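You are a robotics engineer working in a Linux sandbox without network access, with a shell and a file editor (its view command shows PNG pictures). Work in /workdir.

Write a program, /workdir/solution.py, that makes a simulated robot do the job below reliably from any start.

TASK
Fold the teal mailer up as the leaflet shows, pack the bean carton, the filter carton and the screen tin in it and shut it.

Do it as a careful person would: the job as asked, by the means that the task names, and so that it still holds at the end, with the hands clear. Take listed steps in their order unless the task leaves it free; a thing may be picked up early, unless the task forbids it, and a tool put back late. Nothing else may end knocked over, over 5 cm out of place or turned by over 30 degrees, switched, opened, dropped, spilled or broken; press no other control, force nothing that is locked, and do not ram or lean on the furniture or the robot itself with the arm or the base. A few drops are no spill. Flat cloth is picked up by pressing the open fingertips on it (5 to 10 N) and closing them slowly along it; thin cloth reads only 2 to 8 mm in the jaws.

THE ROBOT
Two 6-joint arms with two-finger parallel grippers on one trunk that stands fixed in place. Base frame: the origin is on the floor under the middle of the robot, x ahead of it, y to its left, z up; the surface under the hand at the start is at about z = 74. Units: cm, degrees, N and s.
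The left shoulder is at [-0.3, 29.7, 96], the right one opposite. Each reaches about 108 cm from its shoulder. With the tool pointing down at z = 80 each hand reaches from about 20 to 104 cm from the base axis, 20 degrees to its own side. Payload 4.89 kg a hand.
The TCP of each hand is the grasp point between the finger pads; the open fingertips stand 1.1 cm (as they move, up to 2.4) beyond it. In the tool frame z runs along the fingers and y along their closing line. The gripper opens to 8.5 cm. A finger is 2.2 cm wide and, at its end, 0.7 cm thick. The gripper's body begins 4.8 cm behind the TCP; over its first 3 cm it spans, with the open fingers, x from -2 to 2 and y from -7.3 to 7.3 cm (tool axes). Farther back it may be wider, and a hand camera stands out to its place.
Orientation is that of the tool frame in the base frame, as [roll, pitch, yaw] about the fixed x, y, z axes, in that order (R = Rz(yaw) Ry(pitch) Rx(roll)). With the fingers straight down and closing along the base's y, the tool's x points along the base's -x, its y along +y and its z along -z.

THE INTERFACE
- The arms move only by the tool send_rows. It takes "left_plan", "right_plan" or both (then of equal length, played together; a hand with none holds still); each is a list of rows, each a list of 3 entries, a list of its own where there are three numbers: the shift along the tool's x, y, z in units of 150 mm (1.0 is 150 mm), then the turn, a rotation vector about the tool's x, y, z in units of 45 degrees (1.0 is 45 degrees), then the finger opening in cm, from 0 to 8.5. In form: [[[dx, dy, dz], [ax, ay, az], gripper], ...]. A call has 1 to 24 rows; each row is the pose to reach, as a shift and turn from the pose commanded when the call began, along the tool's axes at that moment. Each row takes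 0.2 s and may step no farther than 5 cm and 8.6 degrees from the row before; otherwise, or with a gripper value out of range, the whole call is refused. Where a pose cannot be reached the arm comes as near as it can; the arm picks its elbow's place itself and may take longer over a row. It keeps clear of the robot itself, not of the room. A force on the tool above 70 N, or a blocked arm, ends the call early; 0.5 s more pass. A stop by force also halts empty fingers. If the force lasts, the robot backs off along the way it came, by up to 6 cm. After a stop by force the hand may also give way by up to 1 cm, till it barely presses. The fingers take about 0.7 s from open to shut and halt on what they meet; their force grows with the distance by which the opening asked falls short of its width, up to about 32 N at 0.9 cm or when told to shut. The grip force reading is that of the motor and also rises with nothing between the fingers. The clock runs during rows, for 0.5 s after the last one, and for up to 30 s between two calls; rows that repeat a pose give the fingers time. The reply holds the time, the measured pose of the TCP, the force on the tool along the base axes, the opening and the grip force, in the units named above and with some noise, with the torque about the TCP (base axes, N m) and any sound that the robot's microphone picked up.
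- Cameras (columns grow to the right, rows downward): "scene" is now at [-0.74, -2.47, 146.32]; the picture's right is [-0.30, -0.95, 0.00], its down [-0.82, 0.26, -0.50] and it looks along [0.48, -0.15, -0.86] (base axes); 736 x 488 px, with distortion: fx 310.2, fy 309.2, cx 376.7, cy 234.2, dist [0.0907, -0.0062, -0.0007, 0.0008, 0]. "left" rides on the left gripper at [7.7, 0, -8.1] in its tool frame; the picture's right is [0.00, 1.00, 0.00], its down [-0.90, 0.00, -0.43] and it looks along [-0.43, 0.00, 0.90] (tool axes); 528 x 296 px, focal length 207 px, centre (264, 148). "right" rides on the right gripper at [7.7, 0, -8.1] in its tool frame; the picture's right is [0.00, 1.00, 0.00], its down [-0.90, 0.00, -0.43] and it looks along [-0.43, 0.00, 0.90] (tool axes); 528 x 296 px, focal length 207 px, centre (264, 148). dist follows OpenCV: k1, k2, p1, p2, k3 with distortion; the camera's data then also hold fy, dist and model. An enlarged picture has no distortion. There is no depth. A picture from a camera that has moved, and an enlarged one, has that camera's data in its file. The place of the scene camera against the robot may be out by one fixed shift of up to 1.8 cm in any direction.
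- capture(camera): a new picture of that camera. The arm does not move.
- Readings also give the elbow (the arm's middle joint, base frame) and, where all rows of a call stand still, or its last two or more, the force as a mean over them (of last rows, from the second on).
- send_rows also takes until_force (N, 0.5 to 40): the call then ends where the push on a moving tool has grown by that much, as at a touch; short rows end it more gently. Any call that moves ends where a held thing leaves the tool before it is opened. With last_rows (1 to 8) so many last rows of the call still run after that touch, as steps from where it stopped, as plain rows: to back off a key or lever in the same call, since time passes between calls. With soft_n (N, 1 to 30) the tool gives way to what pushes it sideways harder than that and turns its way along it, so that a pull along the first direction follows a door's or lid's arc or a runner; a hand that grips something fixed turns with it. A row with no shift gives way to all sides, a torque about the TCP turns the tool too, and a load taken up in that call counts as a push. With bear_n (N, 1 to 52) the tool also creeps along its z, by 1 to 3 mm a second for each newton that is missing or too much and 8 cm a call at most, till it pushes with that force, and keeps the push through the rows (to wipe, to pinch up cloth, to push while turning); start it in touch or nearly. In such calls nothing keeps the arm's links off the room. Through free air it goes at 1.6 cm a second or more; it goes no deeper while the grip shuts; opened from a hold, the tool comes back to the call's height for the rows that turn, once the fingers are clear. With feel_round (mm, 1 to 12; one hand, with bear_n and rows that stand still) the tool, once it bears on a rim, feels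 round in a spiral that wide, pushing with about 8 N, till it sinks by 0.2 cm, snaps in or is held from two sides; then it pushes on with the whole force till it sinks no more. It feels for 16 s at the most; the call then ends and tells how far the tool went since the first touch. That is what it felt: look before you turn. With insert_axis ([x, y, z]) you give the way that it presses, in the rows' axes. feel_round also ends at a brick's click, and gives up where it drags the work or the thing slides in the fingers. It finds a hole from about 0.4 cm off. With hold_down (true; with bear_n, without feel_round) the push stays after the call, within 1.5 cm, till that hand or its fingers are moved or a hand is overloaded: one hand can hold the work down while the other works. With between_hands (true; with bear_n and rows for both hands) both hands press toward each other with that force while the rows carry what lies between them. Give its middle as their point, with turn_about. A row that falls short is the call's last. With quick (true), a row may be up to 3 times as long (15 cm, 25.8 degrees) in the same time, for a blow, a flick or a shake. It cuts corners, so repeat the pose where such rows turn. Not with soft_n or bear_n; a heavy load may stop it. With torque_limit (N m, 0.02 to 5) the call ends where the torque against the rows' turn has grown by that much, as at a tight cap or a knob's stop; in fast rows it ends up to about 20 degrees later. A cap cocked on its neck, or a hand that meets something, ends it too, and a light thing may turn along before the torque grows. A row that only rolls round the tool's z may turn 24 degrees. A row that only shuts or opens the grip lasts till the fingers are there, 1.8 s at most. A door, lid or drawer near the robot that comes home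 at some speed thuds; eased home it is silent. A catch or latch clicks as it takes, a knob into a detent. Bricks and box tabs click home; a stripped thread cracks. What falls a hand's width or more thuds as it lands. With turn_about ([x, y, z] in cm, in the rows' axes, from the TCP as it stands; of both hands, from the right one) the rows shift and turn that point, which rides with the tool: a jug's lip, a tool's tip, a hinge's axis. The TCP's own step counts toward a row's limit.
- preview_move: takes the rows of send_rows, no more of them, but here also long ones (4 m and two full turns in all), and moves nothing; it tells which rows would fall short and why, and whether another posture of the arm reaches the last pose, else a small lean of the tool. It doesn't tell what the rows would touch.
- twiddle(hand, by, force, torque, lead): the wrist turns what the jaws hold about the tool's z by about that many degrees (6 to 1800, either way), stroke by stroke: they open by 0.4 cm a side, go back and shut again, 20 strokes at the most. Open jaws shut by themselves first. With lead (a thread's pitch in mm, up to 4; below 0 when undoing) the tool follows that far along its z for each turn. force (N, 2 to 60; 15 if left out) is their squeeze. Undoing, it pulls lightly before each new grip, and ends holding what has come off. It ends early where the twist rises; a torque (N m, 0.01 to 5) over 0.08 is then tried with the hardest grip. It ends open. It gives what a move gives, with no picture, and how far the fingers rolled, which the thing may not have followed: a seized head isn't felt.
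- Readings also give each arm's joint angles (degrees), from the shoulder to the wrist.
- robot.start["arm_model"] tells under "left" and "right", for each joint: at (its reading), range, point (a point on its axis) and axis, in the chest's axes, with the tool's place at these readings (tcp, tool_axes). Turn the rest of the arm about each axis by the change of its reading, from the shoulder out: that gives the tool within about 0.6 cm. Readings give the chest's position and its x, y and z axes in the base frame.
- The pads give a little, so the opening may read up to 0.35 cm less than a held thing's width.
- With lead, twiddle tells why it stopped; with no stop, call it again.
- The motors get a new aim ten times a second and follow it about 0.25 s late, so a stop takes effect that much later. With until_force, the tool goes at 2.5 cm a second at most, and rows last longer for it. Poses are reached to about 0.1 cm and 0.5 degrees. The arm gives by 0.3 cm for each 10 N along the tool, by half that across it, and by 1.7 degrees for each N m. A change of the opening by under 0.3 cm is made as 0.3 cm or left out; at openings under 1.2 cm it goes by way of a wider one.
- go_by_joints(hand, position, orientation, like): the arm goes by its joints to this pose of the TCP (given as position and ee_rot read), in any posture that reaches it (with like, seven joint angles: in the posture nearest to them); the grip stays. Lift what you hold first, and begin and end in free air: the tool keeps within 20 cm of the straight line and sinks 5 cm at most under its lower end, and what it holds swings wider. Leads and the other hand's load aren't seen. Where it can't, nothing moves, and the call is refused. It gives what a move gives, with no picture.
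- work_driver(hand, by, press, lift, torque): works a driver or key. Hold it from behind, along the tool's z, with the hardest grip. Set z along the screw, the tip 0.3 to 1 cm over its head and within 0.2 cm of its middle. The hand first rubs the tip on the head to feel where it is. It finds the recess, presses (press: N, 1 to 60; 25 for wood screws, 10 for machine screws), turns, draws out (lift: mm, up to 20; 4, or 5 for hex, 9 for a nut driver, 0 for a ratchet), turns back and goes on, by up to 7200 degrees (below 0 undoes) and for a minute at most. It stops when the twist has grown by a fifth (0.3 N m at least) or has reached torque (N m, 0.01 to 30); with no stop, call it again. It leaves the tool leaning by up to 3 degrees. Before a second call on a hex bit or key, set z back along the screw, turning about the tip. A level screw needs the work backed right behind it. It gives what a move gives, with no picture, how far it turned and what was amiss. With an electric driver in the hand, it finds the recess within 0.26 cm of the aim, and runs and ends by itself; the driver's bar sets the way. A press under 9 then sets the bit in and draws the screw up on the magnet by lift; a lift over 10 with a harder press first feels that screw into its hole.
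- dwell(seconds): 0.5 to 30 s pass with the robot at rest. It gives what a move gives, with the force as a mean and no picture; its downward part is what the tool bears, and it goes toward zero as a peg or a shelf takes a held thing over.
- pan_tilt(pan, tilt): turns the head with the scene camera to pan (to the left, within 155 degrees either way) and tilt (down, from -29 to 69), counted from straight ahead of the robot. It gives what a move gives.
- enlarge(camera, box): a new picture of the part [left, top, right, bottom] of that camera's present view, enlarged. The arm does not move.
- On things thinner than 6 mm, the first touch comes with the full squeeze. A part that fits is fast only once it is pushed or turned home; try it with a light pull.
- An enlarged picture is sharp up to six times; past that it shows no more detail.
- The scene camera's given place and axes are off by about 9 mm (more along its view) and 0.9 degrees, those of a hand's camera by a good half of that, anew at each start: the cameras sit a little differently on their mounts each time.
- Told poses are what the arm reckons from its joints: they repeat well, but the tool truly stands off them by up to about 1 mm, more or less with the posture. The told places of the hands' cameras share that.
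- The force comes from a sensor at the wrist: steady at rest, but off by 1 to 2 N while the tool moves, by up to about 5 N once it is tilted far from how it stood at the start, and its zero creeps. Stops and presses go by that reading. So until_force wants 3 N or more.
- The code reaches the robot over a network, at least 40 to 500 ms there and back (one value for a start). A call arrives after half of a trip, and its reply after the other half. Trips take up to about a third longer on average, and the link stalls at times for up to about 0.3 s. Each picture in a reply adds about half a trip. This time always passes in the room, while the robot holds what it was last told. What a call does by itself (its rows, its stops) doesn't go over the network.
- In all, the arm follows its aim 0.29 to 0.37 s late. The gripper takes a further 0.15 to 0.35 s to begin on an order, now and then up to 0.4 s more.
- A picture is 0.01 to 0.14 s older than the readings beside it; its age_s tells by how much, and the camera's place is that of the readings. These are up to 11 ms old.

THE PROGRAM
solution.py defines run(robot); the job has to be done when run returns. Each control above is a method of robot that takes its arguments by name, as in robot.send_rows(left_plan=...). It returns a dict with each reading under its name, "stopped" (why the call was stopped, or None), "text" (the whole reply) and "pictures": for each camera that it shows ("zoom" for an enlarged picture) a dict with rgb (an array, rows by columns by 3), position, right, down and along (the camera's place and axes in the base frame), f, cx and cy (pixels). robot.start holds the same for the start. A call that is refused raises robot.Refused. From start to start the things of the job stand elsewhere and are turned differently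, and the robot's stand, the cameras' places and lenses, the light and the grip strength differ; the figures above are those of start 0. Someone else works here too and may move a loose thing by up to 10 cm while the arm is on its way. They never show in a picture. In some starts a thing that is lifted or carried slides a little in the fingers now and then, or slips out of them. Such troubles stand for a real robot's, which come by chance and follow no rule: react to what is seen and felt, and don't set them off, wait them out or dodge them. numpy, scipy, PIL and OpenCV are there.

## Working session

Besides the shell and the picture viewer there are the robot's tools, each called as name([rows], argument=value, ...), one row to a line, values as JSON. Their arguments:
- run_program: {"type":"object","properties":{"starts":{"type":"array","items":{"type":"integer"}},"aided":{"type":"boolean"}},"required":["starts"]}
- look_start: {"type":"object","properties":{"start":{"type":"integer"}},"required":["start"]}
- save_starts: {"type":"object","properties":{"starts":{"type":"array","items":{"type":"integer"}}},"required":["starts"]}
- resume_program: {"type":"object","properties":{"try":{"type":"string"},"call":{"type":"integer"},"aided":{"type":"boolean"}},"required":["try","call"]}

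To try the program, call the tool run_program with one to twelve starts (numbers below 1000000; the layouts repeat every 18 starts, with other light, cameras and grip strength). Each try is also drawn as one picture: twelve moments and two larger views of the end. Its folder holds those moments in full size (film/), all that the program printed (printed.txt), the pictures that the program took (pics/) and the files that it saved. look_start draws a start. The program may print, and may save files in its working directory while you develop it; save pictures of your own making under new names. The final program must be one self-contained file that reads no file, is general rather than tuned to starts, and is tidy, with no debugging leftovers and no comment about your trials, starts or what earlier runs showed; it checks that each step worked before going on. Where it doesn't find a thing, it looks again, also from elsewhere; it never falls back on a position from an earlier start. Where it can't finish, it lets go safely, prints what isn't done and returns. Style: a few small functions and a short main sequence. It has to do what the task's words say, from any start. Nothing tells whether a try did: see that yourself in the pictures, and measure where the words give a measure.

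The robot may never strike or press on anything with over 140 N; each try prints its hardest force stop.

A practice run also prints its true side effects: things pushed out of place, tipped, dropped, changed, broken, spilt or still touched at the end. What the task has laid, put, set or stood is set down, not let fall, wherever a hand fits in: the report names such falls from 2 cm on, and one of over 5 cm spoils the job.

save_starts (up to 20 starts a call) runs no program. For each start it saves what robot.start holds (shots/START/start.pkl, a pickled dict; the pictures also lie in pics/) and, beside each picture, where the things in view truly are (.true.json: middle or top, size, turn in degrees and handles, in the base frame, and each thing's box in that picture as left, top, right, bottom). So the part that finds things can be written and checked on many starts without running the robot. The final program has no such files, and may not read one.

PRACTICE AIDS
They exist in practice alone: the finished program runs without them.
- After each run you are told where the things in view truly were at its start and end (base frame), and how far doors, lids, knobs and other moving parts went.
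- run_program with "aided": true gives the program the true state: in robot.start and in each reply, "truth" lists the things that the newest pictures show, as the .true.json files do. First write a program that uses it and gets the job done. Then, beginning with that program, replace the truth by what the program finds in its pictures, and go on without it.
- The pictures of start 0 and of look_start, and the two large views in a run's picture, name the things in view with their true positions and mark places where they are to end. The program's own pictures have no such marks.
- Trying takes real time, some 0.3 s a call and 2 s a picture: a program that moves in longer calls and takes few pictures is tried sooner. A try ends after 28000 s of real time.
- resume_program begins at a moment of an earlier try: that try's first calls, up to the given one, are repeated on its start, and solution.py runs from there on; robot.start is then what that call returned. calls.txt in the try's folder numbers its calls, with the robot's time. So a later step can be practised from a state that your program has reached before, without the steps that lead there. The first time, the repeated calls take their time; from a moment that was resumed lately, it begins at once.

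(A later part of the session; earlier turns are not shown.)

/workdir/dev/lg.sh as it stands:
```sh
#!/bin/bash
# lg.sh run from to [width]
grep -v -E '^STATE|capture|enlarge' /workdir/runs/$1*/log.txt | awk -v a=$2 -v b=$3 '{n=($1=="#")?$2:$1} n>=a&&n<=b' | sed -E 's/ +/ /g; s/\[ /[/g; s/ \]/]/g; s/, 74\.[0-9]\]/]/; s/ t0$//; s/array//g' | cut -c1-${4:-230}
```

```bash
cd /workdir; grep -n "== fold_right_side" runs/041_start9/log.txt | head -1; dev/lg.sh 041_start9 120 245 170 | sed -E 's/ (lbe|lfe|rbe|rfe)=[-0-9]+//g'
```

```text
148:# 121 == fold_right_side () | fw=87 lbe=77 lfe=87 rbe=77 rfe=88 @[45.9, 16.3, 74.1] 9 t0
120 t298 let_go:405 l [-5.88 4.55 4.41] F[0.2 -0.1 -0.3] g4.0 | bw=70 fw=87 @[45.9, 16.3] 9
121 t300 let_go:406 l [-5.89 8.35 12.55] F[0.1 -0.2 0.] g4.0 | fw=87 @[45.9, 16.3] 9
# 121 == fold_right_side () | fw=87 @[45.9, 16.3] 9
122 t302 come_over:444 l [-5.89 10.66 17.4] F[0.6 0.2 -0.4] g6.01 r [1.98 -19.02 27.92] F[-0.9 0.1 -1.2] g6.01 | bw=70 fw=87 l=-29 @[45.9, 16.3] 9
# 125 mailer [45.84 16.28 74.01 9.56] seen 157 each [(([0.03, 0.01, -0.05]), 72), (([-0.44, 0.18, -1.38]), 31), (([0.03, -0.05, -0.02]), 63)] | bw=70 fw=87 
126 t307 take_hold:451 l [-5.89 4.67 4.79] F[0.5 0.4 0.4] g6.01 | bw=70 fw=87 l=-29 @[45.9, 16.3] 9
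127 t309 take_hold:452 l [-5.89 4.48 4.32] F[0.5 -0.3 0.8] g0.33 | bw=70 fw=89 l=-29 @[45.9, 16.3] 9
128 t310 take_hold:452 l [-5.89 4.49 4.32] F[0.3 -0.2 0.5] g0.29 | bw=70 fw=90 l=-29 @[45.9, 16.3] 9
129 t314 raise_strip:665 l [-5.83 5.18 5.1] F[0.6 0.1 0.4] g0.29 r [-3.06 -25.01 2.4] F[-1. 0.4 -0.3] g0.0 | bw=70 fw=90 low=8 @[45.9, 16.5, 75.7] 10
130 t317 raise_strip:666 l [-5.81 4.47 4.3] F[-0.4 3.2 0.4] g0.29 r [-3.02 -24.38 2.46] F[-1.3 -2.1 -0.2] g0.0 | bw=70 fw=90 riw=8 row=11 rwt=
131 t319 raise_strip:667 r [-3.1 -11.04 12.56] F[-1.3 -0.7 -0.4] g0.0 | bw=69 fw=90 riw=6 row=83 rwt=7 @[45.9, 16.3] 10
132 t322 raise_strip:669 r [-3.1 -7.94 7.69] F[-0.6 -0.2 2.3] g5.88 | bw=69 fw=90 riw=23 row=90 rwt=62 @[45.9, 16.3] 10
133 t324 let_go:405 l [-5.84 4.51 4.44] F[0.5 0.5 0.6] g4.0 | bw=69 fw=88 riw=24 row=90 rwt=62 @[45.9, 16.3] 10
134 t325 let_go:406 l [-5.9 8.32 12.6] F[0.4 -0.1 0.3] g4.0 | bw=69 fw=88 riw=25 row=90 rwt=61 @[45.9, 16.3] 10
135 t331 fold_right_side:708 l [17.8 11.73 8.41] F[0.1 0.3 -1.1] g3.2 | bw=69 fw=88 l=-29 riw=25 row=90 rwt=61 @[45.9, 16.3] 10
136 t334 fold_right_side:709 l [10.24 11.31 13.78] F[1.1 0.7 -1.2] g3.2 | bw=88 fw=87 llw=2 l=-22 riw=24 row=90 rwt=63 @[45.8, 16.3] 10
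137 t335 lock_strip:676 r [-3.1 -8.03 6.54] F[-1.2 0.6 1.1] g5.88 | bw=88 fw=87 llw=2 l=-22 riw=24 row=89 rwt=77 @[45.8, 16.3] 10
138 t337 lock_strip:676 r [-3.1 -8.09 5.62] F[-1.6 0.4 0.7] g5.2 | bw=88 fw=87 l=-23 riw=23 row=88 rwt=91 @[45.8, 16.3] 10
139 t339 lock_strip:676 r [-3.09 -8.24 4.99] F[-0.9 -0.1 2.2] g4.45 | bw=88 fw=87 l=-24 riw=26 row=88 rwt=98 @[45.7, 16.0] 11
140 t341 lock_strip:676 r [-3.13 -8.49 4.25] F[-0.9 1.3 0.3] g3.68 | bw=88 fw=87 l=-24 riw=42 row=89 rwt=98 @[45.7, 16.2] 11
141 t343 lock_strip:676 r [-3.13 -8.77 3.71] F[-1.3 -0.8 0.1] g2.92 | bw=88 fw=87 l=-24 riw=53 row=89 rwt=98 @[45.7, 16.1] 11
142 t345 lock_strip:676 r [-3.09 -9.02 3.45] F[-3.1 -0.1 3.8] g2.16 | bw=88 fw=87 l=-24 riw=65 row=89 rwt=98 @[45.7, 16.2] 11
143 t347 lock_strip:677 r [-3.04 -9.18 3.45] F[-4. 3.8 12.4] g2.08 | bw=88 fw=87 l=-23 riw=71 row=89 rwt=93 @[45.8, 16.1] 10
144 t348 lock_strip:678 r [-3.03 -9.19 3.45] F[-4.1 3.6 12.3] g2.04 | bw=88 fw=87 l=-23 riw=71 row=89 rwt=93 @[45.8, 16.1] 10
145 t349 lock_strip:678 r [-3.03 -9.2 3.45] F[-4. 3.4 12.4] g2.04 | bw=88 fw=87 l=-23 riw=72 row=89 rwt=92 @[45.8, 16.1] 10
146 t351 lock_strip:681 r [-3.05 -9.4 3.46] F[-0.7 1. 2.2] g2.0 | bw=88 fw=87 l=-24 riw=74 row=89 rwt=91 @[45.8, 15.9] 10
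147 t353 lock_strip:681 r [-3.08 -9.45 3.79] F[-1.5 -1.3 0.1] g1.89 | bw=89 fw=87 l=-24 riw=81 row=89 rwt=86 @[45.8, 15.9] 10 t1
148 t355 lock_strip:681 r [-3.13 -9.5 4.23] F[-1.6 -0.7 -2.2] g1.36 | bw=90 fw=87 l=-24 riw=101 row=90 rwt=73 @[45.8, 16.0] 10 t2
149 t357 lock_strip:681 r [-3.06 -9.47 4.66] F[-1.6 0.3 -2.] g0.92 | bw=91 fw=87 l=-26 riw=110 row=90 rwt=70 @[45.8, 16.3, 75.0] 9 t1
150 t359 lock_strip:684 r [-3.05 -9.43 3.77] F[-0.8 0.3 -1.3] g0.92 TOUCH | bw=91 fw=87 l=-25 riw=110 row=90 rwt=70 @[45.8, 16.3] 9 t1
151 t361 lock_strip:685 r [-3.05 -9.45 3.82] F[-0.7 0.4 -1.3] g2.24 | bw=91 fw=87 l=-26 riw=110 row=90 rwt=69 @[45.8, 16.3] 9
152 t362 lock_strip:685 r [-3.05 -9.45 3.82] F[-0.6 0.6 -1.1] g2.24 | bw=91 fw=87 l=-26 riw=110 row=90 rwt=69 @[45.8, 16.3] 9
153 t364 lock_strip:686 r [-3.15 -9.5 3.34] F[-0.5 -0. -0.8] g2.24 | bw=91 fw=87 l=-26 riw=110 row=90 rwt=69 @[45.8, 16.3] 9
154 t365 lock_strip:687 r [-3.15 -9.49 3.32] F[-0.7 0.1 -0.5] g0.92 | bw=91 fw=87 l=-26 riw=110 row=90 rwt=70 @[45.8, 16.3] 10
155 t367 lock_strip:687 r [-3.15 -9.49 3.32] F[-0.7 -0.1 -0.7] g0.92 | bw=91 fw=87 l=-26 riw=110 row=90 rwt=70 @[45.8, 16.3] 10
156 t368 lock_strip:689 r [-3.14 -9.48 3.31] F[-0.8 -0.2 3.6] g0.92 | bw=91 fw=87 l=-26 riw=110 row=90 rwt=70 @[45.8, 16.3] 10
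157 t369 lock_strip:689 r [-3.12 -9.47 3.31] F[-2.3 -1.6 9.6] g0.92 | bw=91 fw=87 l=-26 riw=110 row=90 rwt=70 @[45.8, 16.3] 10
158 t370 lock_strip:689 r [-3.12 -9.47 3.31] F[-4.2 -1.9 14.1] g0.92 | bw=91 fw=87 l=-26 riw=110 row=90 rwt=70 @[45.8, 16.3] 10
159 t372 lock_strip:689 r [-3.1 -9.48 3.28] F[-5.9 -3. 19.5] g0.92 | bw=91 fw=87 l=-26 riw=110 row=90 rwt=70 @[45.9, 16.3] 10
160 t373 lock_strip:689 r [-3.1 -9.47 3.26] F[-6.5 -3.7 24.9] g0.92 | bw=91 fw=87 l=-26 riw=109 row=90 rwt=71 @[45.9, 16.3] 10
161 t374 lock_strip:689 r [-3.09 -9.43 3.21] F[-6.8 -2.4 26.7] g0.96 | bw=91 fw=87 l=-26 riw=101 row=90 rwt=79 @[45.9, 16.3] 10
162 t376 lock_strip:689 r [-3.08 -9.43 3.11] F[-7.8 -4.7 30.1] g0.96 | bw=91 fw=87 l=-26 riw=100 row=90 rwt=80 @[45.9, 16.3] 10 t0 !! ['heard: click, click'
163 t377 lock_strip:691 r [-3.17 -9.51 3.25] F[-0.6 0.1 -1.1] g0.96 | bw=91 fw=87 l=-26 riw=100 row=90 rwt=80 @[45.8, 16.2] 10
164 t379 fold_right_side:712 l [10.25 23.33 21.79] F[0.2 0.1 -1.1] g3.2 | bw=91 fw=87 l=-26 riw=100 row=90 rwt=80 @[45.8, 16.3] 10
165 t381 let_go:405 r [-3.15 -9.48 3.37] F[-0.6 -0.4 -1.1] g3.04 | bw=91 fw=88 l=-26 riw=99 row=90 rwt=80 @[45.8, 16.3] 9
166 t383 let_go:406 r [-3.14 -9.47 15.37] F[-1.2 0. -1.3] g3.04 | bw=91 fw=88 l=-26 riw=99 row=90 rwt=80 @[45.8, 16.3] 9
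# 166 == fold_left_side () | bw=91 fw=88 l=-26 riw=99 row=90 rwt=80 @[45.8, 16.3] 9
167 t387 come_over:444 l [2.04 18.96 28.02] F[-0.1 0.7 0.4] g6.01 r [-3.17 -9.51 17.63] F[-0.9 0.7 -1.1] g3.52 | bw=91 fw=88 l=-26 riw=99 row=90 rwt=80 @[45
# 170 mailer [45.87 16.48 73.98 9.96] seen 212 each [(([-0.01, -0.07, -0.06]), 71), (([0.12, 0.04, 0.35]), 74), (([-0.04, 0.03, -0.09]), 68)] | bw=91 fw=88 l=-26 r
171 t391 take_hold:451 r [-3.06 -9.49 3.67] F[-0.8 0.5 -0.6] g3.52 | bw=91 fw=88 l=-26 riw=99 row=90 rwt=80 @[45.8, 16.3] 9
172 t393 take_hold:452 r [-3.06 -9.5 3.54] F[-0.8 0.5 -0.9] g0.96 | bw=91 fw=88 l=-26 riw=100 row=90 rwt=81 @[45.7, 16.4] 10
173 t394 take_hold:452 r [-3.06 -9.5 3.55] F[-1. 0.4 -0.8] g0.96 | bw=91 fw=88 l=-26 riw=100 row=90 rwt=81 @[45.7, 16.4] 10
174 t399 raise_strip:665 l [-3.19 25.1 2.3] F[0.4 0.4 -0.3] g0.0 r [-3.09 -10.07 3.58] F[-1.2 0.3 -0.8] g0.96 | bw=91 fw=88 riw=100 row=90 rwt=81 @[45.7, 16
175 t401 raise_strip:666 l [-3.15 24.36 2.36] F[-0.6 3.5 0.] g0.0 r [-3.04 -9.6 3.54] F[-0.7 -3. -0.6] g0.96 | bw=90 fw=88 liw=9 low=10 lwt=9 riw=100 row=90
176 t404 raise_strip:667 l [-3.12 11.1 12.49] F[-0.2 1.1 0.4] g0.0 | fw=88 liw=6 low=80 lwt=12 riw=100 row=90 rwt=81 @[45.6, 16.4] 10
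177 t406 raise_strip:669 l [-3.08 7.98 7.59] F[0.8 0.2 1.8] g5.84 | fw=88 liw=13 low=90 lwt=72 riw=100 row=90 rwt=81 @[45.6, 16.4] 10
178 t407 lock_strip:676 l [-3.06 8. 6.51] F[0.6 0.3 2.1] g5.84 | fw=88 liw=12 low=90 lwt=88 riw=100 row=90 rwt=81 @[45.6, 16.4] 10
179 t409 lock_strip:676 l [-3.08 8.03 5.64] F[0.3 0.1 3.1] g5.28 | fw=88 liw=14 low=89 lwt=98 riw=100 row=90 rwt=81 @[45.6, 16.4] 10
180 t411 lock_strip:676 l [-3.05 8.22 4.92] F[0.1 -0.9 2.] g4.39 | fw=88 liw=30 low=89 lwt=99 riw=100 row=90 rwt=81 @[45.6, 16.5] 10
181 t413 lock_strip:676 l [-3.13 8.41 4.16] F[0.4 -0.5 2.8] g3.64 | fw=88 liw=43 low=89 lwt=98 riw=100 row=90 rwt=81 @[45.6, 16.5] 10
182 t415 lock_strip:676 l [-3.09 8.72 3.6] F[-0.1 -0.9 2.7] g2.89 | fw=88 liw=56 low=89 lwt=98 riw=100 row=90 rwt=81 @[45.6, 16.4] 10
183 t417 lock_strip:676 l [-3.1 8.95 3.4] F[-0.5 -2.2 6.1] g2.2 | fw=88 liw=65 low=89 lwt=97 riw=100 row=90 rwt=81 @[45.6, 16.4] 10
184 t419 lock_strip:677 l [-3.09 9.1 3.39] F[-3.2 -10.7 17.6] g2.16 | fw=88 liw=67 low=89 lwt=96 riw=100 row=90 rwt=81 @[45.6, 16.6] 10
185 t421 lock_strip:678 l [-3.08 9.12 3.39] F[-2.3 -10.3 16.3] g2.12 | fw=88 liw=68 low=89 lwt=95 riw=100 row=90 rwt=81 @[45.6, 16.6] 10
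186 t422 lock_strip:678 l [-3.08 9.12 3.39] F[-1.8 -9.9 15.7] g2.12 | fw=88 liw=69 low=89 lwt=95 riw=100 row=90 rwt=81 @[45.6, 16.6] 10
187 t423 lock_strip:681 l [-3.07 9.19 3.36] F[0.8 -8.4 2.6] g2.12 | fw=88 liw=69 low=89 lwt=94 riw=100 row=90 rwt=81 @[45.5, 16.7] 10
188 t424 lock_strip:681 l [-3.09 9.24 3.67] F[0.7 -5.6 -0.2] g1.96 | fw=88 liw=78 low=89 lwt=88 riw=100 row=90 rwt=81 @[45.6, 16.7] 10 t1
189 t426 lock_strip:681 l [-3.1 9.46 4.01] F[0.3 1.1 -3.3] g0.92 | fw=88 liw=110 low=90 lwt=70 riw=100 row=90 rwt=80 @[45.6, 16.4] 10 t1
190 t427 lock_strip:684 l [-3.06 9.46 3.66] F[0.5 0.6 0.8] g0.92 TOUCH | fw=88 liw=108 low=90 lwt=72 riw=100 row=90 rwt=80 @[45.6, 16.4] 10
191 t429 lock_strip:685 l [-3.06 9.46 3.68] F[0.4 0.2 0.7] g2.24 | fw=88 liw=101 low=90 lwt=78 riw=100 row=90 rwt=80 @[45.6, 16.4] 10
192 t430 lock_strip:685 l [-3.06 9.46 3.68] F[0.3 0.1 0.6] g2.24 | fw=88 liw=100 low=90 lwt=79 riw=100 row=90 rwt=80 @[45.6, 16.4] 10
193 t432 lock_strip:686 l [-3.08 9.48 3.36] F[0.3 0.1 0.1] g2.24 | fw=88 liw=100 low=90 lwt=79 riw=100 row=90 rwt=80 @[45.6, 16.4] 10
194 t433 lock_strip:687 l [-3.09 9.49 3.32] F[0.3 0.5 0.6] g0.96 | fw=88 liw=100 low=90 lwt=80 riw=100 row=90 rwt=80 @[45.6, 16.4] 10 t0 !! ['
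195 t435 lock_strip:687 l [-3.09 9.49 3.32] F[0.5 0.7 0.1] g0.96 | fw=89 liw=100 low=90 lwt=80 riw=100 row=90 rwt=80 @[45.6, 16.4] 10
196 t436 lock_strip:691 l [-3.09 9.49 3.32] F[0.6 0.5 0.3] g0.96 | fw=89 liw=100 low=90 lwt=80 riw=100 row=90 rwt=80 @[45.6, 16.4] 10
197 t438 let_go:405 l [-3.11 9.5 3.39] F[0.3 0.4 0.] g3.04 | fw=89 liw=99 low=90 lwt=80 riw=100 row=90 rwt=80 @[45.6, 16.4] 10
198 t440 let_go:406 l [-3.15 9.47 15.4] F[-0. 0.5 0.] g3.04 | bw=89 fw=89 lwt=80 riw=100 row=90 rwt=80 @[45.6, 16.4] 10
199 t442 let_go:405 r [-3.06 -9.52 3.64] F[-0.7 -0.1 -1.3] g3.04 | bw=89 fw=89 lwt=80 riw=99 row=90 rwt=80 @[45.6, 16.4] 10
200 t444 let_go:406 r [-3.12 -9.52 15.58] F[-1.3 0.2 -1.] g3.04 | liw=99 low=90 lwt=80 riw=99 row=90 rwt=80 @[45.6, 16.4] 10
# 200 == fold_tuck () | liw=99 low=90 lwt=80 riw=99 row=90 rwt=80 @[45.6, 16.4] 10
201 t447 come_over:444 l [2. 19.01 28.04] F[-0.4 0.4 -0.1] g6.04 r [-5.67 -9.49 18.31] F[-1. -0.1 -1.1] g3.56 | bw=89 fw=89 l=-27 riw=99 row=90 rwt=80 @[45.
# 204 mailer [45.88 16.51 73.78 10.68] seen 131 each [(([-0.06, -0.03, -0.24]), 40), (([0.03, -0.13, 1.1]), 54), (([0.01, 0.11, -0.32]), 49)] | bw=89 fw=89 l=-27 r
205 t451 take_hold:451 r [-2.02 -9.47 4.72] F[-1.4 -0. -0.5] g3.52 | bw=89 fw=89 liw=99 lwt=80 l=-27 riw=99 row=90 rwt=80 @[45.6, 16.4] 10
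206 t453 take_hold:452 r [-1.99 -9.47 4.58] F[-1. -0. -0.2] g0.96 | bw=89 fw=89 liw=99 lwt=80 l=-27 riw=100 row=90 rwt=81 @[45.6, 16.5] 10
207 t454 take_hold:452 r [-1.99 -9.47 4.58] F[-1.3 -0.3 -0.2] g0.96 | bw=89 fw=89 liw=99 lwt=80 l=-27 riw=100 row=90 rwt=81 @[45.6, 16.5] 10
208 t458 fold_tuck:743 l [13.17 4.88 20.12] F[0.8 0.1 -0.5] g7.05 | bw=89 fw=89 l=-27 riw=100 row=90 rwt=81 @[45.5, 16.5] 11
209 t460 fold_tuck:744 l [12.87 4.31 19.64] F[0.4 0.3 -0.1] g0.29 | bw=89 fw=89 l=-30 riw=100 row=90 rwt=81 tf=2 @[45.5, 16.5] 11
210 t461 fold_tuck:744 l [12.87 4.31 19.64] F[0.3 0.1 -0.1] g0.29 | bw=89 fw=89 l=-30 riw=100 row=90 rwt=81 tf=2 @[45.5, 16.5] 11
211 t466 fold_tuck:745 l [11.67 4.33 16.12] F[2.9 -0.1 7.6] g0.29 | bw=89 fw=89 l=-47 riw=100 row=90 rwt=81 tf=121 @[45.5, 16.5] 11
212 t472 fold_tuck:746 dwell | bw=89 fw=89 l=-47 riw=100 row=90 rwt=81 tf=121 @[45.5, 16.5] 11
213 t474 fold_tuck:747 l [10.05 4.31 19.3] F[-0.1 0.8 3.2] g0.29 | bw=90 fw=89 l=-34 riw=100 row=90 rwt=81 tf=73 @[45.4, 16.5] 11
214 t476 let_go:405 l [10.02 4.35 19.34] F[0.5 0.2 1.7] g3.0 | bw=90 fw=89 l=-32 riw=100 row=90 rwt=81 tf=71 @[45.5, 16.5] 11
215 t477 let_go:406 l [6.91 9.29 23.14] F[0.3 -0.3 1.9] g3.0 | bw=90 fw=89 l=-32 riw=100 row=90 rwt=81 tf=71 @[45.5, 16.5] 11
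216 t479 let_go:405 r [-2.02 -9.45 4.67] F[-1.2 0.2 0.] g3.04 | bw=90 fw=89 l=-32 riw=99 row=90 rwt=81 tf=71 @[45.5, 16.5] 11
217 t481 let_go:406 r [-4.37 -9.41 13.35] F[-1.4 -0.2 -0.3] g3.04 | fw=89 lwt=81 l=-32 riw=99 row=90 rwt=81 tf=71 @[45.5, 16.5] 11
# 217 == fold_wing left | fw=89 lwt=81 l=-32 riw=99 row=90 rwt=81 tf=71 @[45.5, 16.5] 11
218 t483 come_over:444 l [2.04 19.01 28.02] F[-0.2 0.9 0.] g6.01 r [-5.65 -9.53 18.21] F[-1.7 -0.2 -0.3] g3.56 | bw=90 fw=89 l=-32 riw=99 row=90 rwt=81 tf=7
# 221 mailer [45.81 16.65 73.73 11.2] seen 130 each [(([-0.05, -0.08, -0.4]), 39), (([0.02, -0.21, 1.19]), 51), (([0.02, 0.08, -0.14]), 48)] | bw=90 fw=89 l=-32 rf
222 t488 take_hold:451 r [-2.07 -9.43 4.77] F[-1.1 0. -0.4] g3.56 | bw=90 fw=89 liw=99 lwt=81 l=-32 riw=99 row=90 rwt=81 @[45.5, 16.5] 11
223 t489 take_hold:452 r [-2.02 -9.43 4.6] F[-1.1 -0.1 0.1] g0.96 | bw=90 fw=89 liw=99 lwt=81 l=-32 riw=99 row=90 rwt=81 @[45.4, 16.6] 11
224 t491 take_hold:452 r [-2.02 -9.43 4.6] F[-1.1 0. 0.] g0.96 | bw=90 fw=89 liw=99 lwt=81 l=-32 riw=99 row=90 rwt=81 @[45.4, 16.6] 11
225 t494 fold_wing:770 l [8.91 11.95 12.6] F[0. -0.3 0.4] g6.01 | bw=90 fw=89 lwt=81 riw=99 row=90 rwt=81 @[45.4, 16.6] 11
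226 t496 fold_wing:771 l [8.65 11.45 12.58] F[-1.8 0.1 6.7] g0.33 | bw=89 fw=89 lwt=81 riw=99 row=90 rwt=81 @[45.4, 16.7] 11
227 t498 fold_wing:771 l [8.66 11.45 12.58] F[-1.8 -0.4 6.7] g0.33 | bw=89 fw=89 lwt=81 riw=99 row=90 rwt=81 @[45.4, 16.7] 11
228 t503 fold_wing:772 l [6.67 10.04 13.89] F[-0.3 -0. 9.3] g0.33 | fw=89 llw=60 lwt=81 l=-30 riw=99 row=90 rwt=81 tf=71 @[45.4, 16.6] 11
229 t506 let_go:405 l [6.66 10.11 13.95] F[0.3 1.4 1.7] g3.0 | fw=89 llw=49 lwt=81 l=-30 riw=99 row=90 rwt=81 tf=71 @[45.4, 16.6] 11
230 t507 let_go:406 l [4.15 12.71 18.41] F[0.1 0.1 0.7] g3.0 | bw=89 fw=89 llw=49 lwt=81 riw=99 row=90 rwt=81 tf=71 @[45.4, 16.6] 11
231 t511 fold_wing:774 l [7.65 6.29 13.99] F[-0.2 2.6 0.7] g4.24 | fw=89 llw=130 lwt=81 l=-29 riw=99 row=90 rwt=81 tf=71 @[45.5, 16.6] 11 t1
232 t513 fold_wing:775 l [8.56 4.81 13.37] F[0. 1.6 0.4] g1.68 | fw=89 llw=163 lwt=81 l=-32 riw=99 row=90 rwt=81 tf=70 @[45.4, 16.6] 11
233 t521 fold_wing:776 dwell | fw=90 llw=163 lwt=81 l=-32 riw=99 row=90 rwt=81 tf=70 @[45.4, 16.6] 11
234 t523 fold_wing:777 l [8.62 15.41 13.44] F[0.1 0.4 0.7] g7.47 | bw=89 fw=90 llw=97 lwt=81 riw=99 row=90 rwt=81 @[45.4, 16.7] 11
235 t525 let_go:405 r [-2.04 -9.43 4.68] F[-1.8 0.2 -0.5] g3.04 | bw=89 fw=90 llw=97 lwt=81 riw=98 row=90 rwt=81 @[45.4, 16.6] 11
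236 t526 let_go:406 r [-4.35 -9.4 13.37] F[-1.3 0.5 -0.6] g3.04 | fw=90 llw=97 low=90 lwt=81 riw=98 row=90 rwt=81 @[45.4, 16.6] 11
# 236 == fold_wing right | fw=90 llw=97 low=90 lwt=81 riw=98 row=90 rwt=81 @[45.4, 16.6] 11
237 t530 come_over:444 l [-5.73 9.52 18.12] F[0.3 0.4 0.6] g3.48 r [2. -18.9 27.95] F[-1. 0.3 -1.1] g6.04 | bw=89 fw=90 liw=98 llw=97 low=90 lwt=81 l=-31 tf
# 240 mailer [45.61 16.75 73.72 11.19] seen 130 each [(([0.01, 0.03, 0.21]), 42), (([0. , 0. , 0.25]), 53), (([-0.1 , 0.24, -0.86]), 49)] | bw=89 fw=90 liw=
241 t534 take_hold:451 l [-2.06 9.51 4.73] F[-0. 0.9 0.5] g3.48 | bw=89 fw=90 liw=98 llw=97 low=90 lwt=81 l=-31 riw=98 rwt=81 @[45.4, 16.6] 11
242 t536 take_hold:452 l [-2.03 9.51 4.61] F[-0.1 0.7 0.7] g0.96 | bw=89 fw=90 liw=99 llw=97 low=90 lwt=81 l=-31 riw=98 rwt=81 @[45.4, 16.7] 11
243 t538 take_hold:452 l [-2.03 9.51 4.61] F[-0.4 0.9 1.2] g0.96 | bw=89 fw=90 liw=99 llw=97 low=90 lwt=81 l=-31 riw=98 rwt=81 @[45.4, 16.7] 11
244 t541 fold_wing:770 r [8.99 -12.02 12.79] F[-0.6 0.5 0.5] g6.04 | bw=89 fw=90 liw=99 llw=97 low=90 lwt=81 rwt=81 @[45.4, 16.6] 11
245 t543 fold_wing:771 r [8.79 -11.54 12.65] F[-2.7 0.8 3.8] g0.33 | bw=89 fw=90 liw=99 llw=97 low=90 lwt=81 rwt=81 @[45.4, 16.6] 11
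```

```bash
cd /workdir; dev/lg.sh 041_start9 246 400 200 | sed -E 's/ (lbe|lfe|rbe|rfe|liw|low|lwt|riw|row|rwt|fw|bw)=[-0-9]+//g'; ls runs/041_start9/pics | tail -30
```

```text
246 t545 fold_wing:771 r [8.79 -11.54 12.65] F[-2.7 0.9 3.9] g0.33 | llw=97 @[45.4, 16.6] 11
247 t550 fold_wing:772 r [6.71 -10.11 13.94] F[-1.9 1.5 5.7] g0.29 | llw=97 l=-30 rlw=60 @[45.4, 16.7] 11
248 t552 let_go:405 r [6.7 -10.14 13.99] F[-1.9 0.2 1.] g3.0 | llw=97 l=-30 rlw=49 @[45.4, 16.7] 11
249 t554 let_go:406 r [4.26 -12.73 18.51] F[-1.9 0.5 0.9] g3.0 | llw=97 rlw=49 tf=70 @[45.4, 16.7] 11
250 t558 fold_wing:774 r [7.7 -6.3 14.13] F[-1. -0.6 0.8] g4.2 | llw=97 l=-28 rlw=130 tf=70 @[45.4, 16.7] 11
251 t560 fold_wing:775 r [8.63 -4.86 13.54] F[-1.4 0.3 0.2] g1.68 | llw=97 l=-31 rlw=162 tf=70 @[45.4, 16.7] 12
252 t568 fold_wing:776 dwell | llw=97 l=-31 rlw=162 tf=70 @[45.4, 16.7] 12
253 t570 fold_wing:777 r [8.64 -15.46 13.57] F[-0.9 1. 0.4] g7.47 | llw=97 rlw=95 @[45.4, 16.6] 11
254 t572 let_go:405 l [-2.05 9.48 4.7] F[0.6 0.7 0.8] g3.04 | llw=97 rlw=95 @[45.4, 16.6] 11
255 t574 let_go:406 l [-4.37 9.45 13.36] F[-0.6 0.7 0.3] g3.04 | llw=97 rlw=95 @[45.4, 16.6] 11
# 255 == pack bean carton | llw=97 rlw=95 @[45.4, 16.6] 11
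256 t577 pack:842 l [1.99 18.93 28.06] F[-0.5 0.3 0.] g6.04 r [2.02 -19.08 28.08] F[-0.8 -0.1 -1.3] g6.01 | llw=97 l=-31 rlw=95 tf=70 @[45.4, 16.6] 11
# 259 mailer [45.66 16.75 73.72 11.38] seen 119 each [(([0. , 0.01, 0.01]), 45), (([0.09, -0.19, 1.63]), 52), (([-0.11, 0.1 , -1.43]), 46)] | llw=97 l=-31 rlw=95 row
260 t583 look_for:797 r [0.03 -25.97 26.01] F[-1.5 0. -0.8] g8.48 | llw=97 l=-31 rlw=95 tf=70 @[45.4, 16.6] 11
# 262 bean carton [50.27 -20.84 73.72 -10.64] seen 61 true [50.0, -21.1] 169.0 t0 | llw=97 l=-31 rlw=95 tf=70 @[45.4, 16.6, 74.1] 11
263 t587 pick_up:814 r [-2.77 -37.73 9.55] F[-1.1 -0.1 -0.7] g6.88 | llw=97 l=-31 tf=70 @[45.4, 16.6] 11
# 265 bean carton [50.24 -20.87 73.72 -10.83] seen 65 true [50.0, -21.1] 169.0 t0 | llw=97 l=-31 tf=70 @[45.4, 16.6, 74.1] 11
266 t590 pick_up:820 r [-2.84 -37.67 2.96] F[-0.9 -0. -0.6] g6.88 | llw=97 l=-31 tf=70 @[45.4, 16.6] 11
267 t592 pick_up:821 r [-2.81 -37.69 0.54] F[-1.2 -0.3 -0.6] g6.88 | llw=97 l=-31 tf=70 @[45.4, 16.6] 11
268 t594 pick_up:822 r [-2.82 -37.7 0.24] F[-1.7 -0.3 1.3] g5.43 | llw=97 l=-31 tf=70 @[45.4, 16.6] 11
269 t595 pick_up:822 r [-2.82 -37.7 0.24] F[-1.3 -0.4 1.6] g5.43 | llw=97 l=-31 tf=70 @[45.4, 16.6] 11
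270 t597 pack:846 r [-2.85 -37.69 9.62] F[-1.5 0. -1.6] g5.4 | llw=97 l=-31 tf=70 @[45.4, 16.6] 11
271 t600 pack:847 r [-3.96 0.04 9.73] F[-1.9 -0.1 -1.6] g5.4 | l=-31 @[45.4, 16.6] 11
# 272 in hand [0.04 0.2 -0.17] 0.5 seen 29 true [41.5, 15.9, 84.5] -169.0 t0 | l=-31 @[45.4, 16.6] 11
273 t602 pack:849 r [0.64 0.04 8.86] F[-1.7 -0.5 -1.1] g5.4 | llw=97 l=-31 rlw=95 @[45.4, 16.6] 11
274 t607 pack:850 r [0.67 0.07 0.55] F[-1.3 -0.4 0.4] g5.43 TOUCH | @[45.4, 16.6] 11
275 t609 pack:853 r [0.67 0.07 0.86] F[-1.3 -0.2 -1.] g6.72 | @[45.4, 16.6] 11
276 t610 pack:853 r [0.67 0.07 0.86] F[-1.3 -0. -1.] g6.72 | @[45.4, 16.6] 11
277 t612 pack:854 r [-3.95 -0. 10.09] F[-1.1 -0.1 -0.9] g6.72 | l=-31 @[45.4, 16.6] 11
# 279 bean carton [47.3 17.39 74.02 12.04] seen 31 true [46.1, 16.9, 75.2] -169.0 t0 | l=-31 @[45.4, 16.6] 11
280 t616 pack:857 r [-4.02 -16.06 13.69] F[-1. -0.1 -0.8] g8.52 | llw=97 l=-31 rlw=95 tf=70 @[45.4, 16.6] 11
# 280 == pack filter carton | llw=97 l=-31 rlw=95 tf=70 @[45.4, 16.6] 11
281 t619 pack:842 l [2.04 19.03 28.08] F[-0.2 0.2 0.5] g6.04 r [2. -19.06 28.02] F[-1.8 0.2 -0.9] g6.04 | llw=97 l=-31 rlw=95 tf=70 @[45.4, 16.6] 11
# 284 mailer [45.68 16.79 73.72 11.4] seen 130 each [(([-0.02, -0.03, 0.03]), 47), (([0.07, -0.28, 2.]), 48), (([-0.08, 0.11, -1.77]), 46)] | llw=97 l=-31 rlw=95 row
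285 t625 look_for:797 r [0.08 -25.98 25.99] F[-1.4 0.1 -1.] g8.52 | llw=97 l=-31 rlw=95 tf=70 @[45.4, 16.6] 11
# 287 filter carton [47.97 -30.01 73.73 -16.56] seen 56 true [47.6, -30.1] 164.0 t0 | llw=97 l=-31 rlw=95 tf=70 @[45.4, 16.6, 74.1] 11
288 t629 pick_up:814 r [-6.94 -46.42 9.72] F[-1.4 0.2 -1.1] g6.64 | llw=97 l=-31 tf=70 @[45.4, 16.6] 11
# 290 filter carton [47.9 -29.94 73.73 -16.5] seen 58 true [47.6, -30.1] 164.0 t0 | llw=97 l=-31 tf=70 @[45.4, 16.6, 74.1] 11
291 t632 pick_up:820 r [-7.04 -46.32 3.13] F[-1.1 -0.1 -1.] g6.64 | llw=97 l=-31 tf=70 @[45.4, 16.6] 11
292 t634 pick_up:821 r [-7.05 -46.27 0.7] F[-1.3 -0.3 -0.7] g6.64 | llw=97 l=-31 tf=70 @[45.4, 16.6] 11
293 t636 pick_up:822 r [-7.05 -46.27 0.38] F[-1.6 -0.3 -0.5] g5.2 | llw=97 l=-31 tf=70 @[45.4, 16.6] 11
294 t637 pick_up:822 r [-7.05 -46.27 0.38] F[-1.5 -0.1 -0.2] g5.2 | llw=97 l=-31 tf=70 @[45.4, 16.6] 11
295 t639 pack:846 r [-7.04 -46.3 9.86] F[-1.3 -0.3 -1.4] g5.2 | llw=97 l=-31 tf=70 @[45.4, 16.6] 11
296 t642 pack:847 r [-4.18 -0.02 9.73] F[-1.1 0. -1.1] g5.2 | l=-31 @[45.4, 16.6] 11
# 297 in hand [-0.2 0.14 -0.16] 0.5 seen 23 true [41.4, 15.9, 84.2] -168.0 t0 | l=-31 @[45.4, 16.6] 11
298 t645 pack:849 r [0.71 -0.09 8.86] F[-1.2 -0.1 -0.9] g5.2 | llw=97 l=-31 rlw=95 @[45.4, 16.6] 11
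299 t649 pack:850 r [0.64 -0.03 2.55] F[-0.8 -0. 0.8] g5.2 TOUCH | @[45.4, 16.6] 11
300 t650 pack:853 r [0.63 -0.03 2.81] F[-1.1 0. -0.3] g6.4 | @[45.4, 16.6] 11
301 t652 pack:853 r [0.63 -0.03 2.82] F[-1. -0.2 -0.2] g6.4 | @[45.4, 16.6] 11
302 t654 pack:854 r [-3.94 -0.08 10.02] F[-0.9 -0.6 -0.7] g6.4 | l=-31 @[45.4, 16.6] 11
# 304 filter carton [46.78 17.21 75.92 13.24] seen 34 true [46.1, 16.8, 77.0] -168.0 t0 | l=-31 @[45.4, 16.6] 11
305 t657 pack:857 r [-4.04 -16.07 13.69] F[-1.3 -0.3 -1.] g8.48 | llw=97 l=-31 rlw=95 tf=70 @[45.4, 16.6] 11
# 305 == pack screen tin | llw=97 l=-31 rlw=95 tf=70 @[45.4, 16.6] 11
306 t661 pack:842 l [2.02 18.98 27.98] F[0.3 -0.3 -0.2] g6.04 r [2. -19.07 28.01] F[-1.4 -0.3 -1.] g6.01 | llw=97 l=-31 rlw=95 tf=70 @[45.4, 16.6] 11
# 309 mailer [45.67 16.82 73.72 11.53] seen 122 each [(([0. , -0.05, -0.09]), 45), (([0.07, -0.35, 1.69]), 44), (([-0.1 , 0.09, -1.82]), 48)] | llw=97 l=-31 rlw=95 r
310 t667 look_for:797 r [0.01 -26.04 25.96] F[-1.3 -0.2 -0.8] g8.48 | llw=97 l=-31 rlw=95 tf=70 @[45.4, 16.6] 11
# 312 screen tin [34.85 -24.31 73.72 -11.15] seen 18 true [34.4, -24.4] -154.0 t0 | llw=97 l=-31 rlw=95 tf=70 @[45.4, 16.6, 74.1] 11
313 t671 pick_up:814 r [-18.8 -38.11 9.61] F[-0.8 0.1 -0.5] g6.99 | llw=97 l=-31 tf=70 @[45.4, 16.6] 11
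# 315 screen tin [34.64 -24.12 73.72 1.44] seen 42 true [34.4, -24.4] -154.0 t0 | llw=97 l=-31 tf=70 @[45.4, 16.6, 74.1] 11
316 t674 pick_up:820 r [-18.92 -37.9 3.02] F[-1.5 -0.3 -0.7] g6.99 | llw=97 l=-31 tf=70 @[45.4, 16.6] 11
317 t676 pick_up:821 r [-18.96 -37.92 0.59] F[-1.1 -0.2 -0.9] g6.99 | llw=97 l=-31 tf=70 @[45.4, 16.6] 11
318 t678 pick_up:822 r [-18.95 -37.92 0.27] F[-1.3 -0.4 0.2] g5.56 | llw=97 l=-31 tf=70 @[45.4, 16.6] 11
319 t679 pick_up:822 r [-18.95 -37.92 0.27] F[-1.1 -0.4 0.1] g5.56 | llw=97 l=-31 tf=70 @[45.4, 16.6] 11
320 t681 pack:846 r [-18.96 -37.92 9.65] F[-1.2 0. -1.8] g5.56 | llw=97 l=-31 tf=70 @[45.4, 16.6] 11
321 t684 pack:847 r [-3.94 0.04 9.72] F[-1.1 -0.6 -1.7] g5.56 | l=-31 @[45.4, 16.6] 11
# 322 in hand [0.65 0.21 -1.41] 0.2 seen 11 true [41.5, 16.0, 84.3] -154.0 t0 | l=-31 @[45.4, 16.6] 11
323 t686 pack:849 r [0.01 -0.02 8.82] F[-1.3 -0. -0.9] g5.56 | llw=97 l=-31 rlw=95 @[45.4, 16.6] 11
324 t690 pack:850 r [0.03 0.01 4.16] F[-1.1 -0.4 0.5] g5.56 TOUCH | @[45.4, 16.6] 11
325 t692 pack:853 r [0.02 0.01 4.46] F[-1.6 -0.4 -0.9] g6.8 | @[45.4, 16.6] 11
326 t693 pack:853 r [0.02 0.01 4.46] F[-1.4 -0.4 -0.8] g6.8 | @[45.4, 16.6] 11
327 t695 pack:854 r [-4.02 -0.01 10.08] F[-1.7 -0.2 -0.8] g6.8 | l=-31 @[45.4, 16.6] 11
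# 329 screen tin [45.76 17.16 77.62 28.75] seen 14 true [45.4, 16.8, 78.7] -154.0 t0 | l=-31 @[45.4, 16.6] 11
330 t698 pack:857 r [-4.01 -16.01 13.64] F[-1.3 0.2 -0.9] g8.52 | llw=97 l=-31 rlw=95 tf=70 @[45.4, 16.6] 11
# 330 MISSED the screen tin is not on the stack | llw=97 l=-31 rlw=95 tf=70 @[45.4, 16.6] 11
331 t700 let_go:405 r [-4.01 -15.98 13.65] F[-1.2 0.3 -0.8] g8.52 | llw=97 l=-31 rlw=95 tf=70 @[45.4, 16.6] 11
332 t701 let_go:406 r [-3.98 -16.01 22.7] F[-1.8 -0.2 -1.] g8.52 | llw=97 l=-31 rlw=95 tf=70 @[45.4, 16.6] 11
333 t705 stand_clear:401 l [2. 19.06 28.] F[-0. 0.3 0.4] g6.04 r [2.04 -18.94 27.94] F[-1.1 -0.5 -1.1] g6.01 | llw=97 l=-31 rlw=95 tf=70 @[45.4, 16.6] 
# 333 == pack screen tin | llw=97 l=-31 rlw=95 tf=70 @[45.4, 16.6] 11
334 t706 pack:842 l [2. 19.06 28.] F[0.1 0.7 -0.1] g6.04 r [2.05 -18.94 27.95] F[-1.1 -0.2 -1.] g6.01 | llw=97 l=-31 rlw=95 tf=70 @[45.4, 16.6] 11
# 337 mailer [45.68 16.79 73.71 11.51] seen 122 each [(([-0.01, -0.02, -0.09]), 47), (([0.06, -0.24, 1.7]), 45), (([-0.08, 0.06, -1.78]), 48)] | llw=97 l=-31 rlw=95 
338 t712 look_for:797 r [0.07 -26.07 26.07] F[-1.3 0.5 -0.9] g8.52 | llw=97 l=-31 rlw=95 tf=70 @[45.4, 16.6] 11
# 340 screen tin [45.6 20.84 73.71 15.28] seen 14 true [45.4, 16.8, 78.7] -154.0 t0 | llw=97 l=-31 rlw=95 tf=70 @[45.4, 16.6] 11
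341 t717 pick_up:814 r [0.75 3.93 9.6] F[-1.7 -0.5 -0.8] g6.99 | llw=97 l=-31 rlw=95 tf=70 @[45.4, 16.6] 11
# 343 screen tin [48.2 17.89 73.71 9.52] seen 16 true [45.4, 16.8, 78.7] -154.0 t0 | llw=97 l=-31 rlw=95 tf=70 @[45.4, 16.6] 11
344 t719 pick_up:814 r [2.72 0.48 9.69] F[-1.6 -0.2 -1.2] g6.99 | llw=98 l=-32 rlw=95 tf=70 @[45.8, 16.8] 9
# 346 screen tin [47.25 16.62 73.71 10.44] seen 13 true [45.7, 16.9, 78.7] -156.0 t0 | llw=97 l=-32 rlw=95 tf=70 @[45.8, 16.8] 9
# 346 MISSED the screen tin is out of sight | llw=97 l=-32 rlw=95 tf=70 @[45.8, 16.8] 9
347 t722 let_go:405 r [2.71 0.49 10.21] F[-1.6 0. -1.] g8.52 | llw=94 l=-32 rlw=95 tf=70 @[45.8, 16.8] 9
348 t724 let_go:406 r [2.74 0.5 19.19] F[-1.5 -0.1 -1.] g8.52 | llw=94 l=-32 rlw=95 tf=70 @[45.8, 16.8] 9
349 t728 stand_clear:401 l [1.94 18.96 28.02] F[0.2 0.6 -0.2] g6.04 r [1.99 -19.01 28.04] F[-1.3 -0. -0.7] g6.01 | llw=94 l=-32 rlw=95 tf=70 @[45.8, 16
# 349 == pack screen tin | llw=94 l=-32 rlw=95 tf=70 @[45.8, 16.8] 9
350 t729 pack:842 l [1.95 18.97 28.02] F[0. 0.6 -0.1] g6.04 r [1.98 -19. 28.03] F[-1.2 0. -0.5] g6.01 | llw=94 l=-32 rlw=95 tf=70 @[45.8, 16.8] 9
# 353 mailer [46.04 16.91 73.71 9.58] seen 122 each [(([-0.01, -0.02, -0.24]), 46), (([0.13, -0.26, 1.78]), 46), (([-0.12, 0.1 , -1.65]), 47)] | llw=94 l=-32 rlw=95 
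354 t735 look_for:797 r [0.03 -26.07 26.01] F[-1.3 -0.4 -0.6] g8.52 | llw=94 l=-32 rlw=95 tf=70 @[45.8, 16.8] 9
# 356 screen tin [48.6 18.14 73.71 -1.6] seen 22 true [45.7, 16.9, 78.7] -156.0 t0 | llw=94 l=-32 rlw=95 tf=70 @[45.8, 16.8] 9
357 t739 pick_up:814 r [2.7 0.68 9.64] F[-2. 0.2 0.] g6.99 | llw=94 l=-33 rlw=123 tf=69 @[45.8, 16.8] 10
# 359 screen tin [47.3 16.44 73.71 -4.78] seen 12 true [45.8, 16.9, 78.7] -156.0 t0 | llw=94 l=-33 rlw=122 tf=69 @[45.9, 16.8] 10
# 359 MISSED the screen tin is out of sight | llw=94 l=-33 rlw=122 tf=69 @[45.9, 16.8] 10
360 t742 let_go:405 r [2.71 0.76 10.21] F[-1.4 -0.4 -0.6] g8.52 | llw=93 l=-32 rlw=95 tf=69 @[46.0, 16.8] 10
361 t744 let_go:406 r [2.71 0.76 19.12] F[-1.4 -0.4 -1.2] g8.52 | llw=93 l=-32 rlw=95 tf=69 @[46.0, 16.8] 10
362 t747 stand_clear:401 l [2.09 18.92 28.02] F[-0.3 0.8 -0.4] g6.04 r [2.05 -19.01 27.97] F[-1. 0.4 -1.2] g6.01 | llw=93 l=-32 rlw=95 tf=69 @[46.0, 16
# 362 END | llw=93 l=-32 rlw=95 tf=69 @[46.0, 16.8] 10
383_left.json
383_left.png
384_right.json
384_right.png
386_zoom.json
386_zoom.png
387_right.json
387_right.png
389_zoom.json
389_zoom.png
390_right.json
390_right.png
392_zoom.json
392_zoom.png
393_right.json
393_right.png
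399_zoom.json
399_zoom.png
400_left.json
400_left.png
401_right.json
401_right.png
403_zoom.json
403_zoom.png
404_right.json
404_right.png
406_zoom.json
406_zoom.png
407_right.json
407_right.png
```

View /workdir/runs/041_start9/film.png

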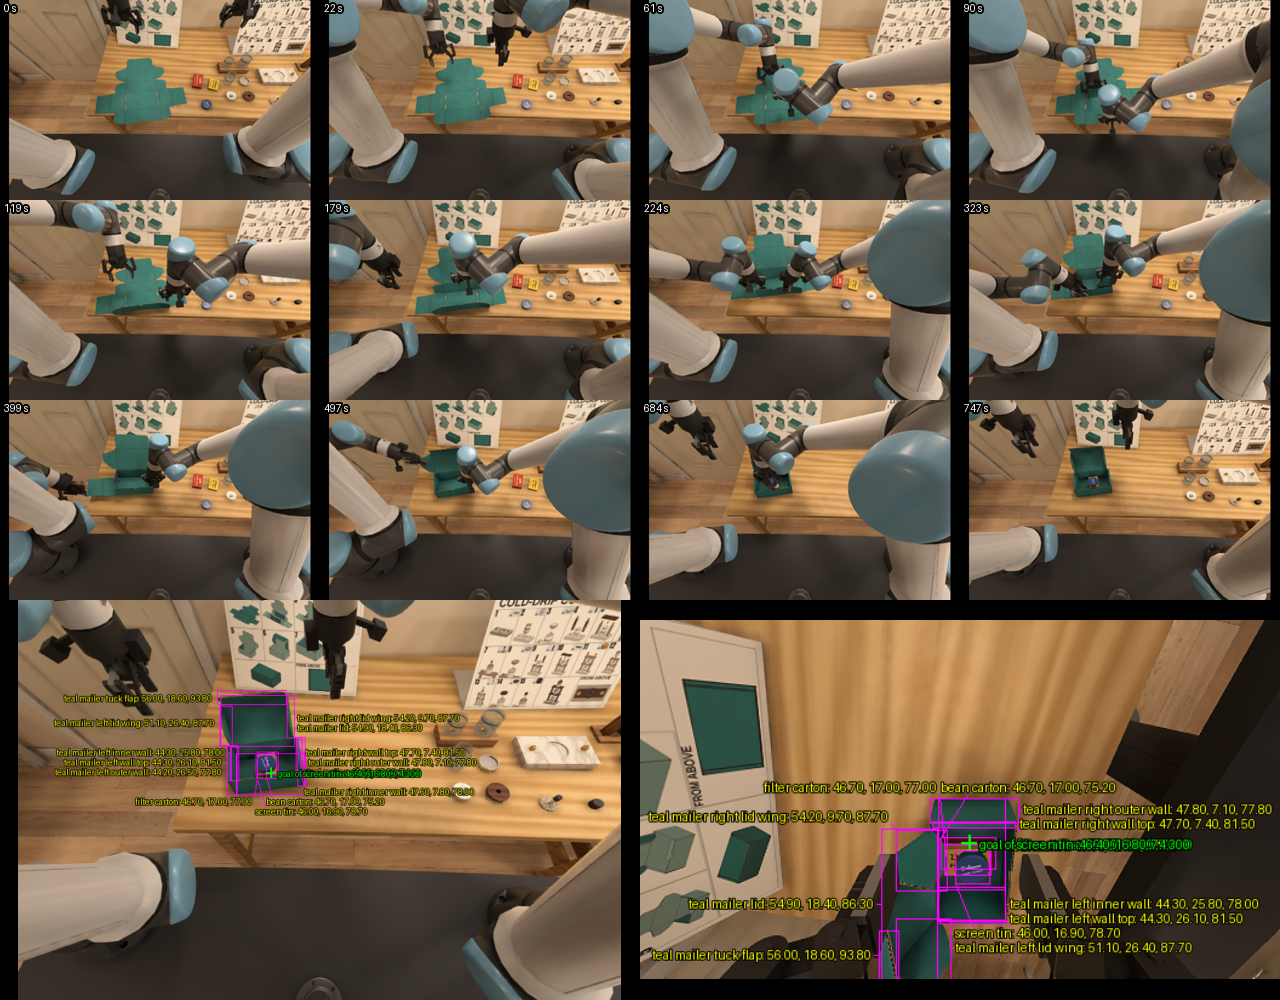

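```bash
cd /workdir; ls runs/041_start9/pics/*.png | sed 's/.*\///' | tr '\n' ' '; echo; head -5 runs/041_start9/calls.txt; grep -n -E "^(272|297|322|32[89]|279|304|259) " runs/041_start9/calls.txt; cat dev/mont.py
```

```text
000_left.png 000_right.png 000_scene.png 001_scene.png 002_zoom.png 005_left.png 006_right.png 009_left.png 010_right.png 013_zoom.png 014_left.png 015_right.png 042_zoom.png 043_left.png 044_right.png 070_zoom.png 071_left.png 072_right.png 099_zoom.png 100_left.png 101_right.png 124_left.png 128_zoom.png 129_left.png 130_right.png 150_right.png 154_zoom.png 155_left.png 156_right.png 204_zoom.png 205_left.png 206_right.png 241_zoom.png 242_left.png 243_right.png 259_zoom.png 260_left.png 261_right.png 280_zoom.png 281_left.png 282_right.png 300_zoom.png 301_left.png 302_right.png 305_zoom.png 306_right.png 308_zoom.png 309_right.png 316_right.png 322_zoom.png 323_right.png 327_zoom.png 328_left.png 329_right.png 331_zoom.png 332_right.png 334_zoom.png 335_right.png 342_right.png 349_zoom.png 350_right.png 353_zoom.png 354_left.png 355_right.png 357_zoom.png 358_right.png 360_zoom.png 361_right.png 369_right.png 375_zoom.png 376_right.png 382_zoom.png 383_left.png 384_right.png 386_zoom.png 387_right.png 389_zoom.png 390_right.png 392_zoom.png 393_right.png 399_zoom.png 400_left.png 401_right.png 403_zoom.png 404_right.png 406_zoom.png 407_right.png 
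1 0.2 s capture
2 7.8 s enlarge
3 11.2 s send_rows
4 11.6 s capture
5 12.2 s capture
259:259 578.9 s capture
272:272 600.3 s capture
279:279 613.2 s capture
297:297 642.9 s capture
304:304 654.9 s capture
322:322 684.7 s capture
328:328 695.2 s enlarge
329:329 695.9 s capture
import sys,glob,os
from PIL import Image, ImageDraw
import numpy as np
def mont(files, out, cols=2, scale=1.0, gain=1.0):
    ims=[Image.open(f).convert('RGB') for f in files]
    if gain!=1: ims=[Image.fromarray((255*(np.array(i)/255.)**(1/gain)).astype('uint8')) for i in ims]
    w=int(max(i.width for i in ims)*scale); h=int(max(i.height for i in ims)*scale)
    W=Image.new('RGB',(w*cols,h*((len(ims)+cols-1)//cols)))
    for k,(i,f) in enumerate(zip(ims,files)):
        s=min(w/i.width,h/i.height)
        i=i.resize((int(i.width*s),int(i.height*s)),Image.LANCZOS)
        ImageDraw.Draw(i).text((3,3),os.path.basename(f),fill=(255,255,0))
        W.paste(i,((k%cols)*w,(k//cols)*h))
    W.save(out)
if __name__=='__main__':
    mont(sys.argv[4:], sys.argv[1], int(sys.argv[2]), float(sys.argv[3]), 1.35)
```

```bash
cd /workdir/runs/041_start9/pics; python3 ../../../dev/mont.py /tmp/m.png 3 0.8 353_zoom.png 354_left.png 355_right.png 316_right.png 323_right.png 342_right.png 369_right.png 375_zoom.png 376_right.png
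```

```text
(no output)
```

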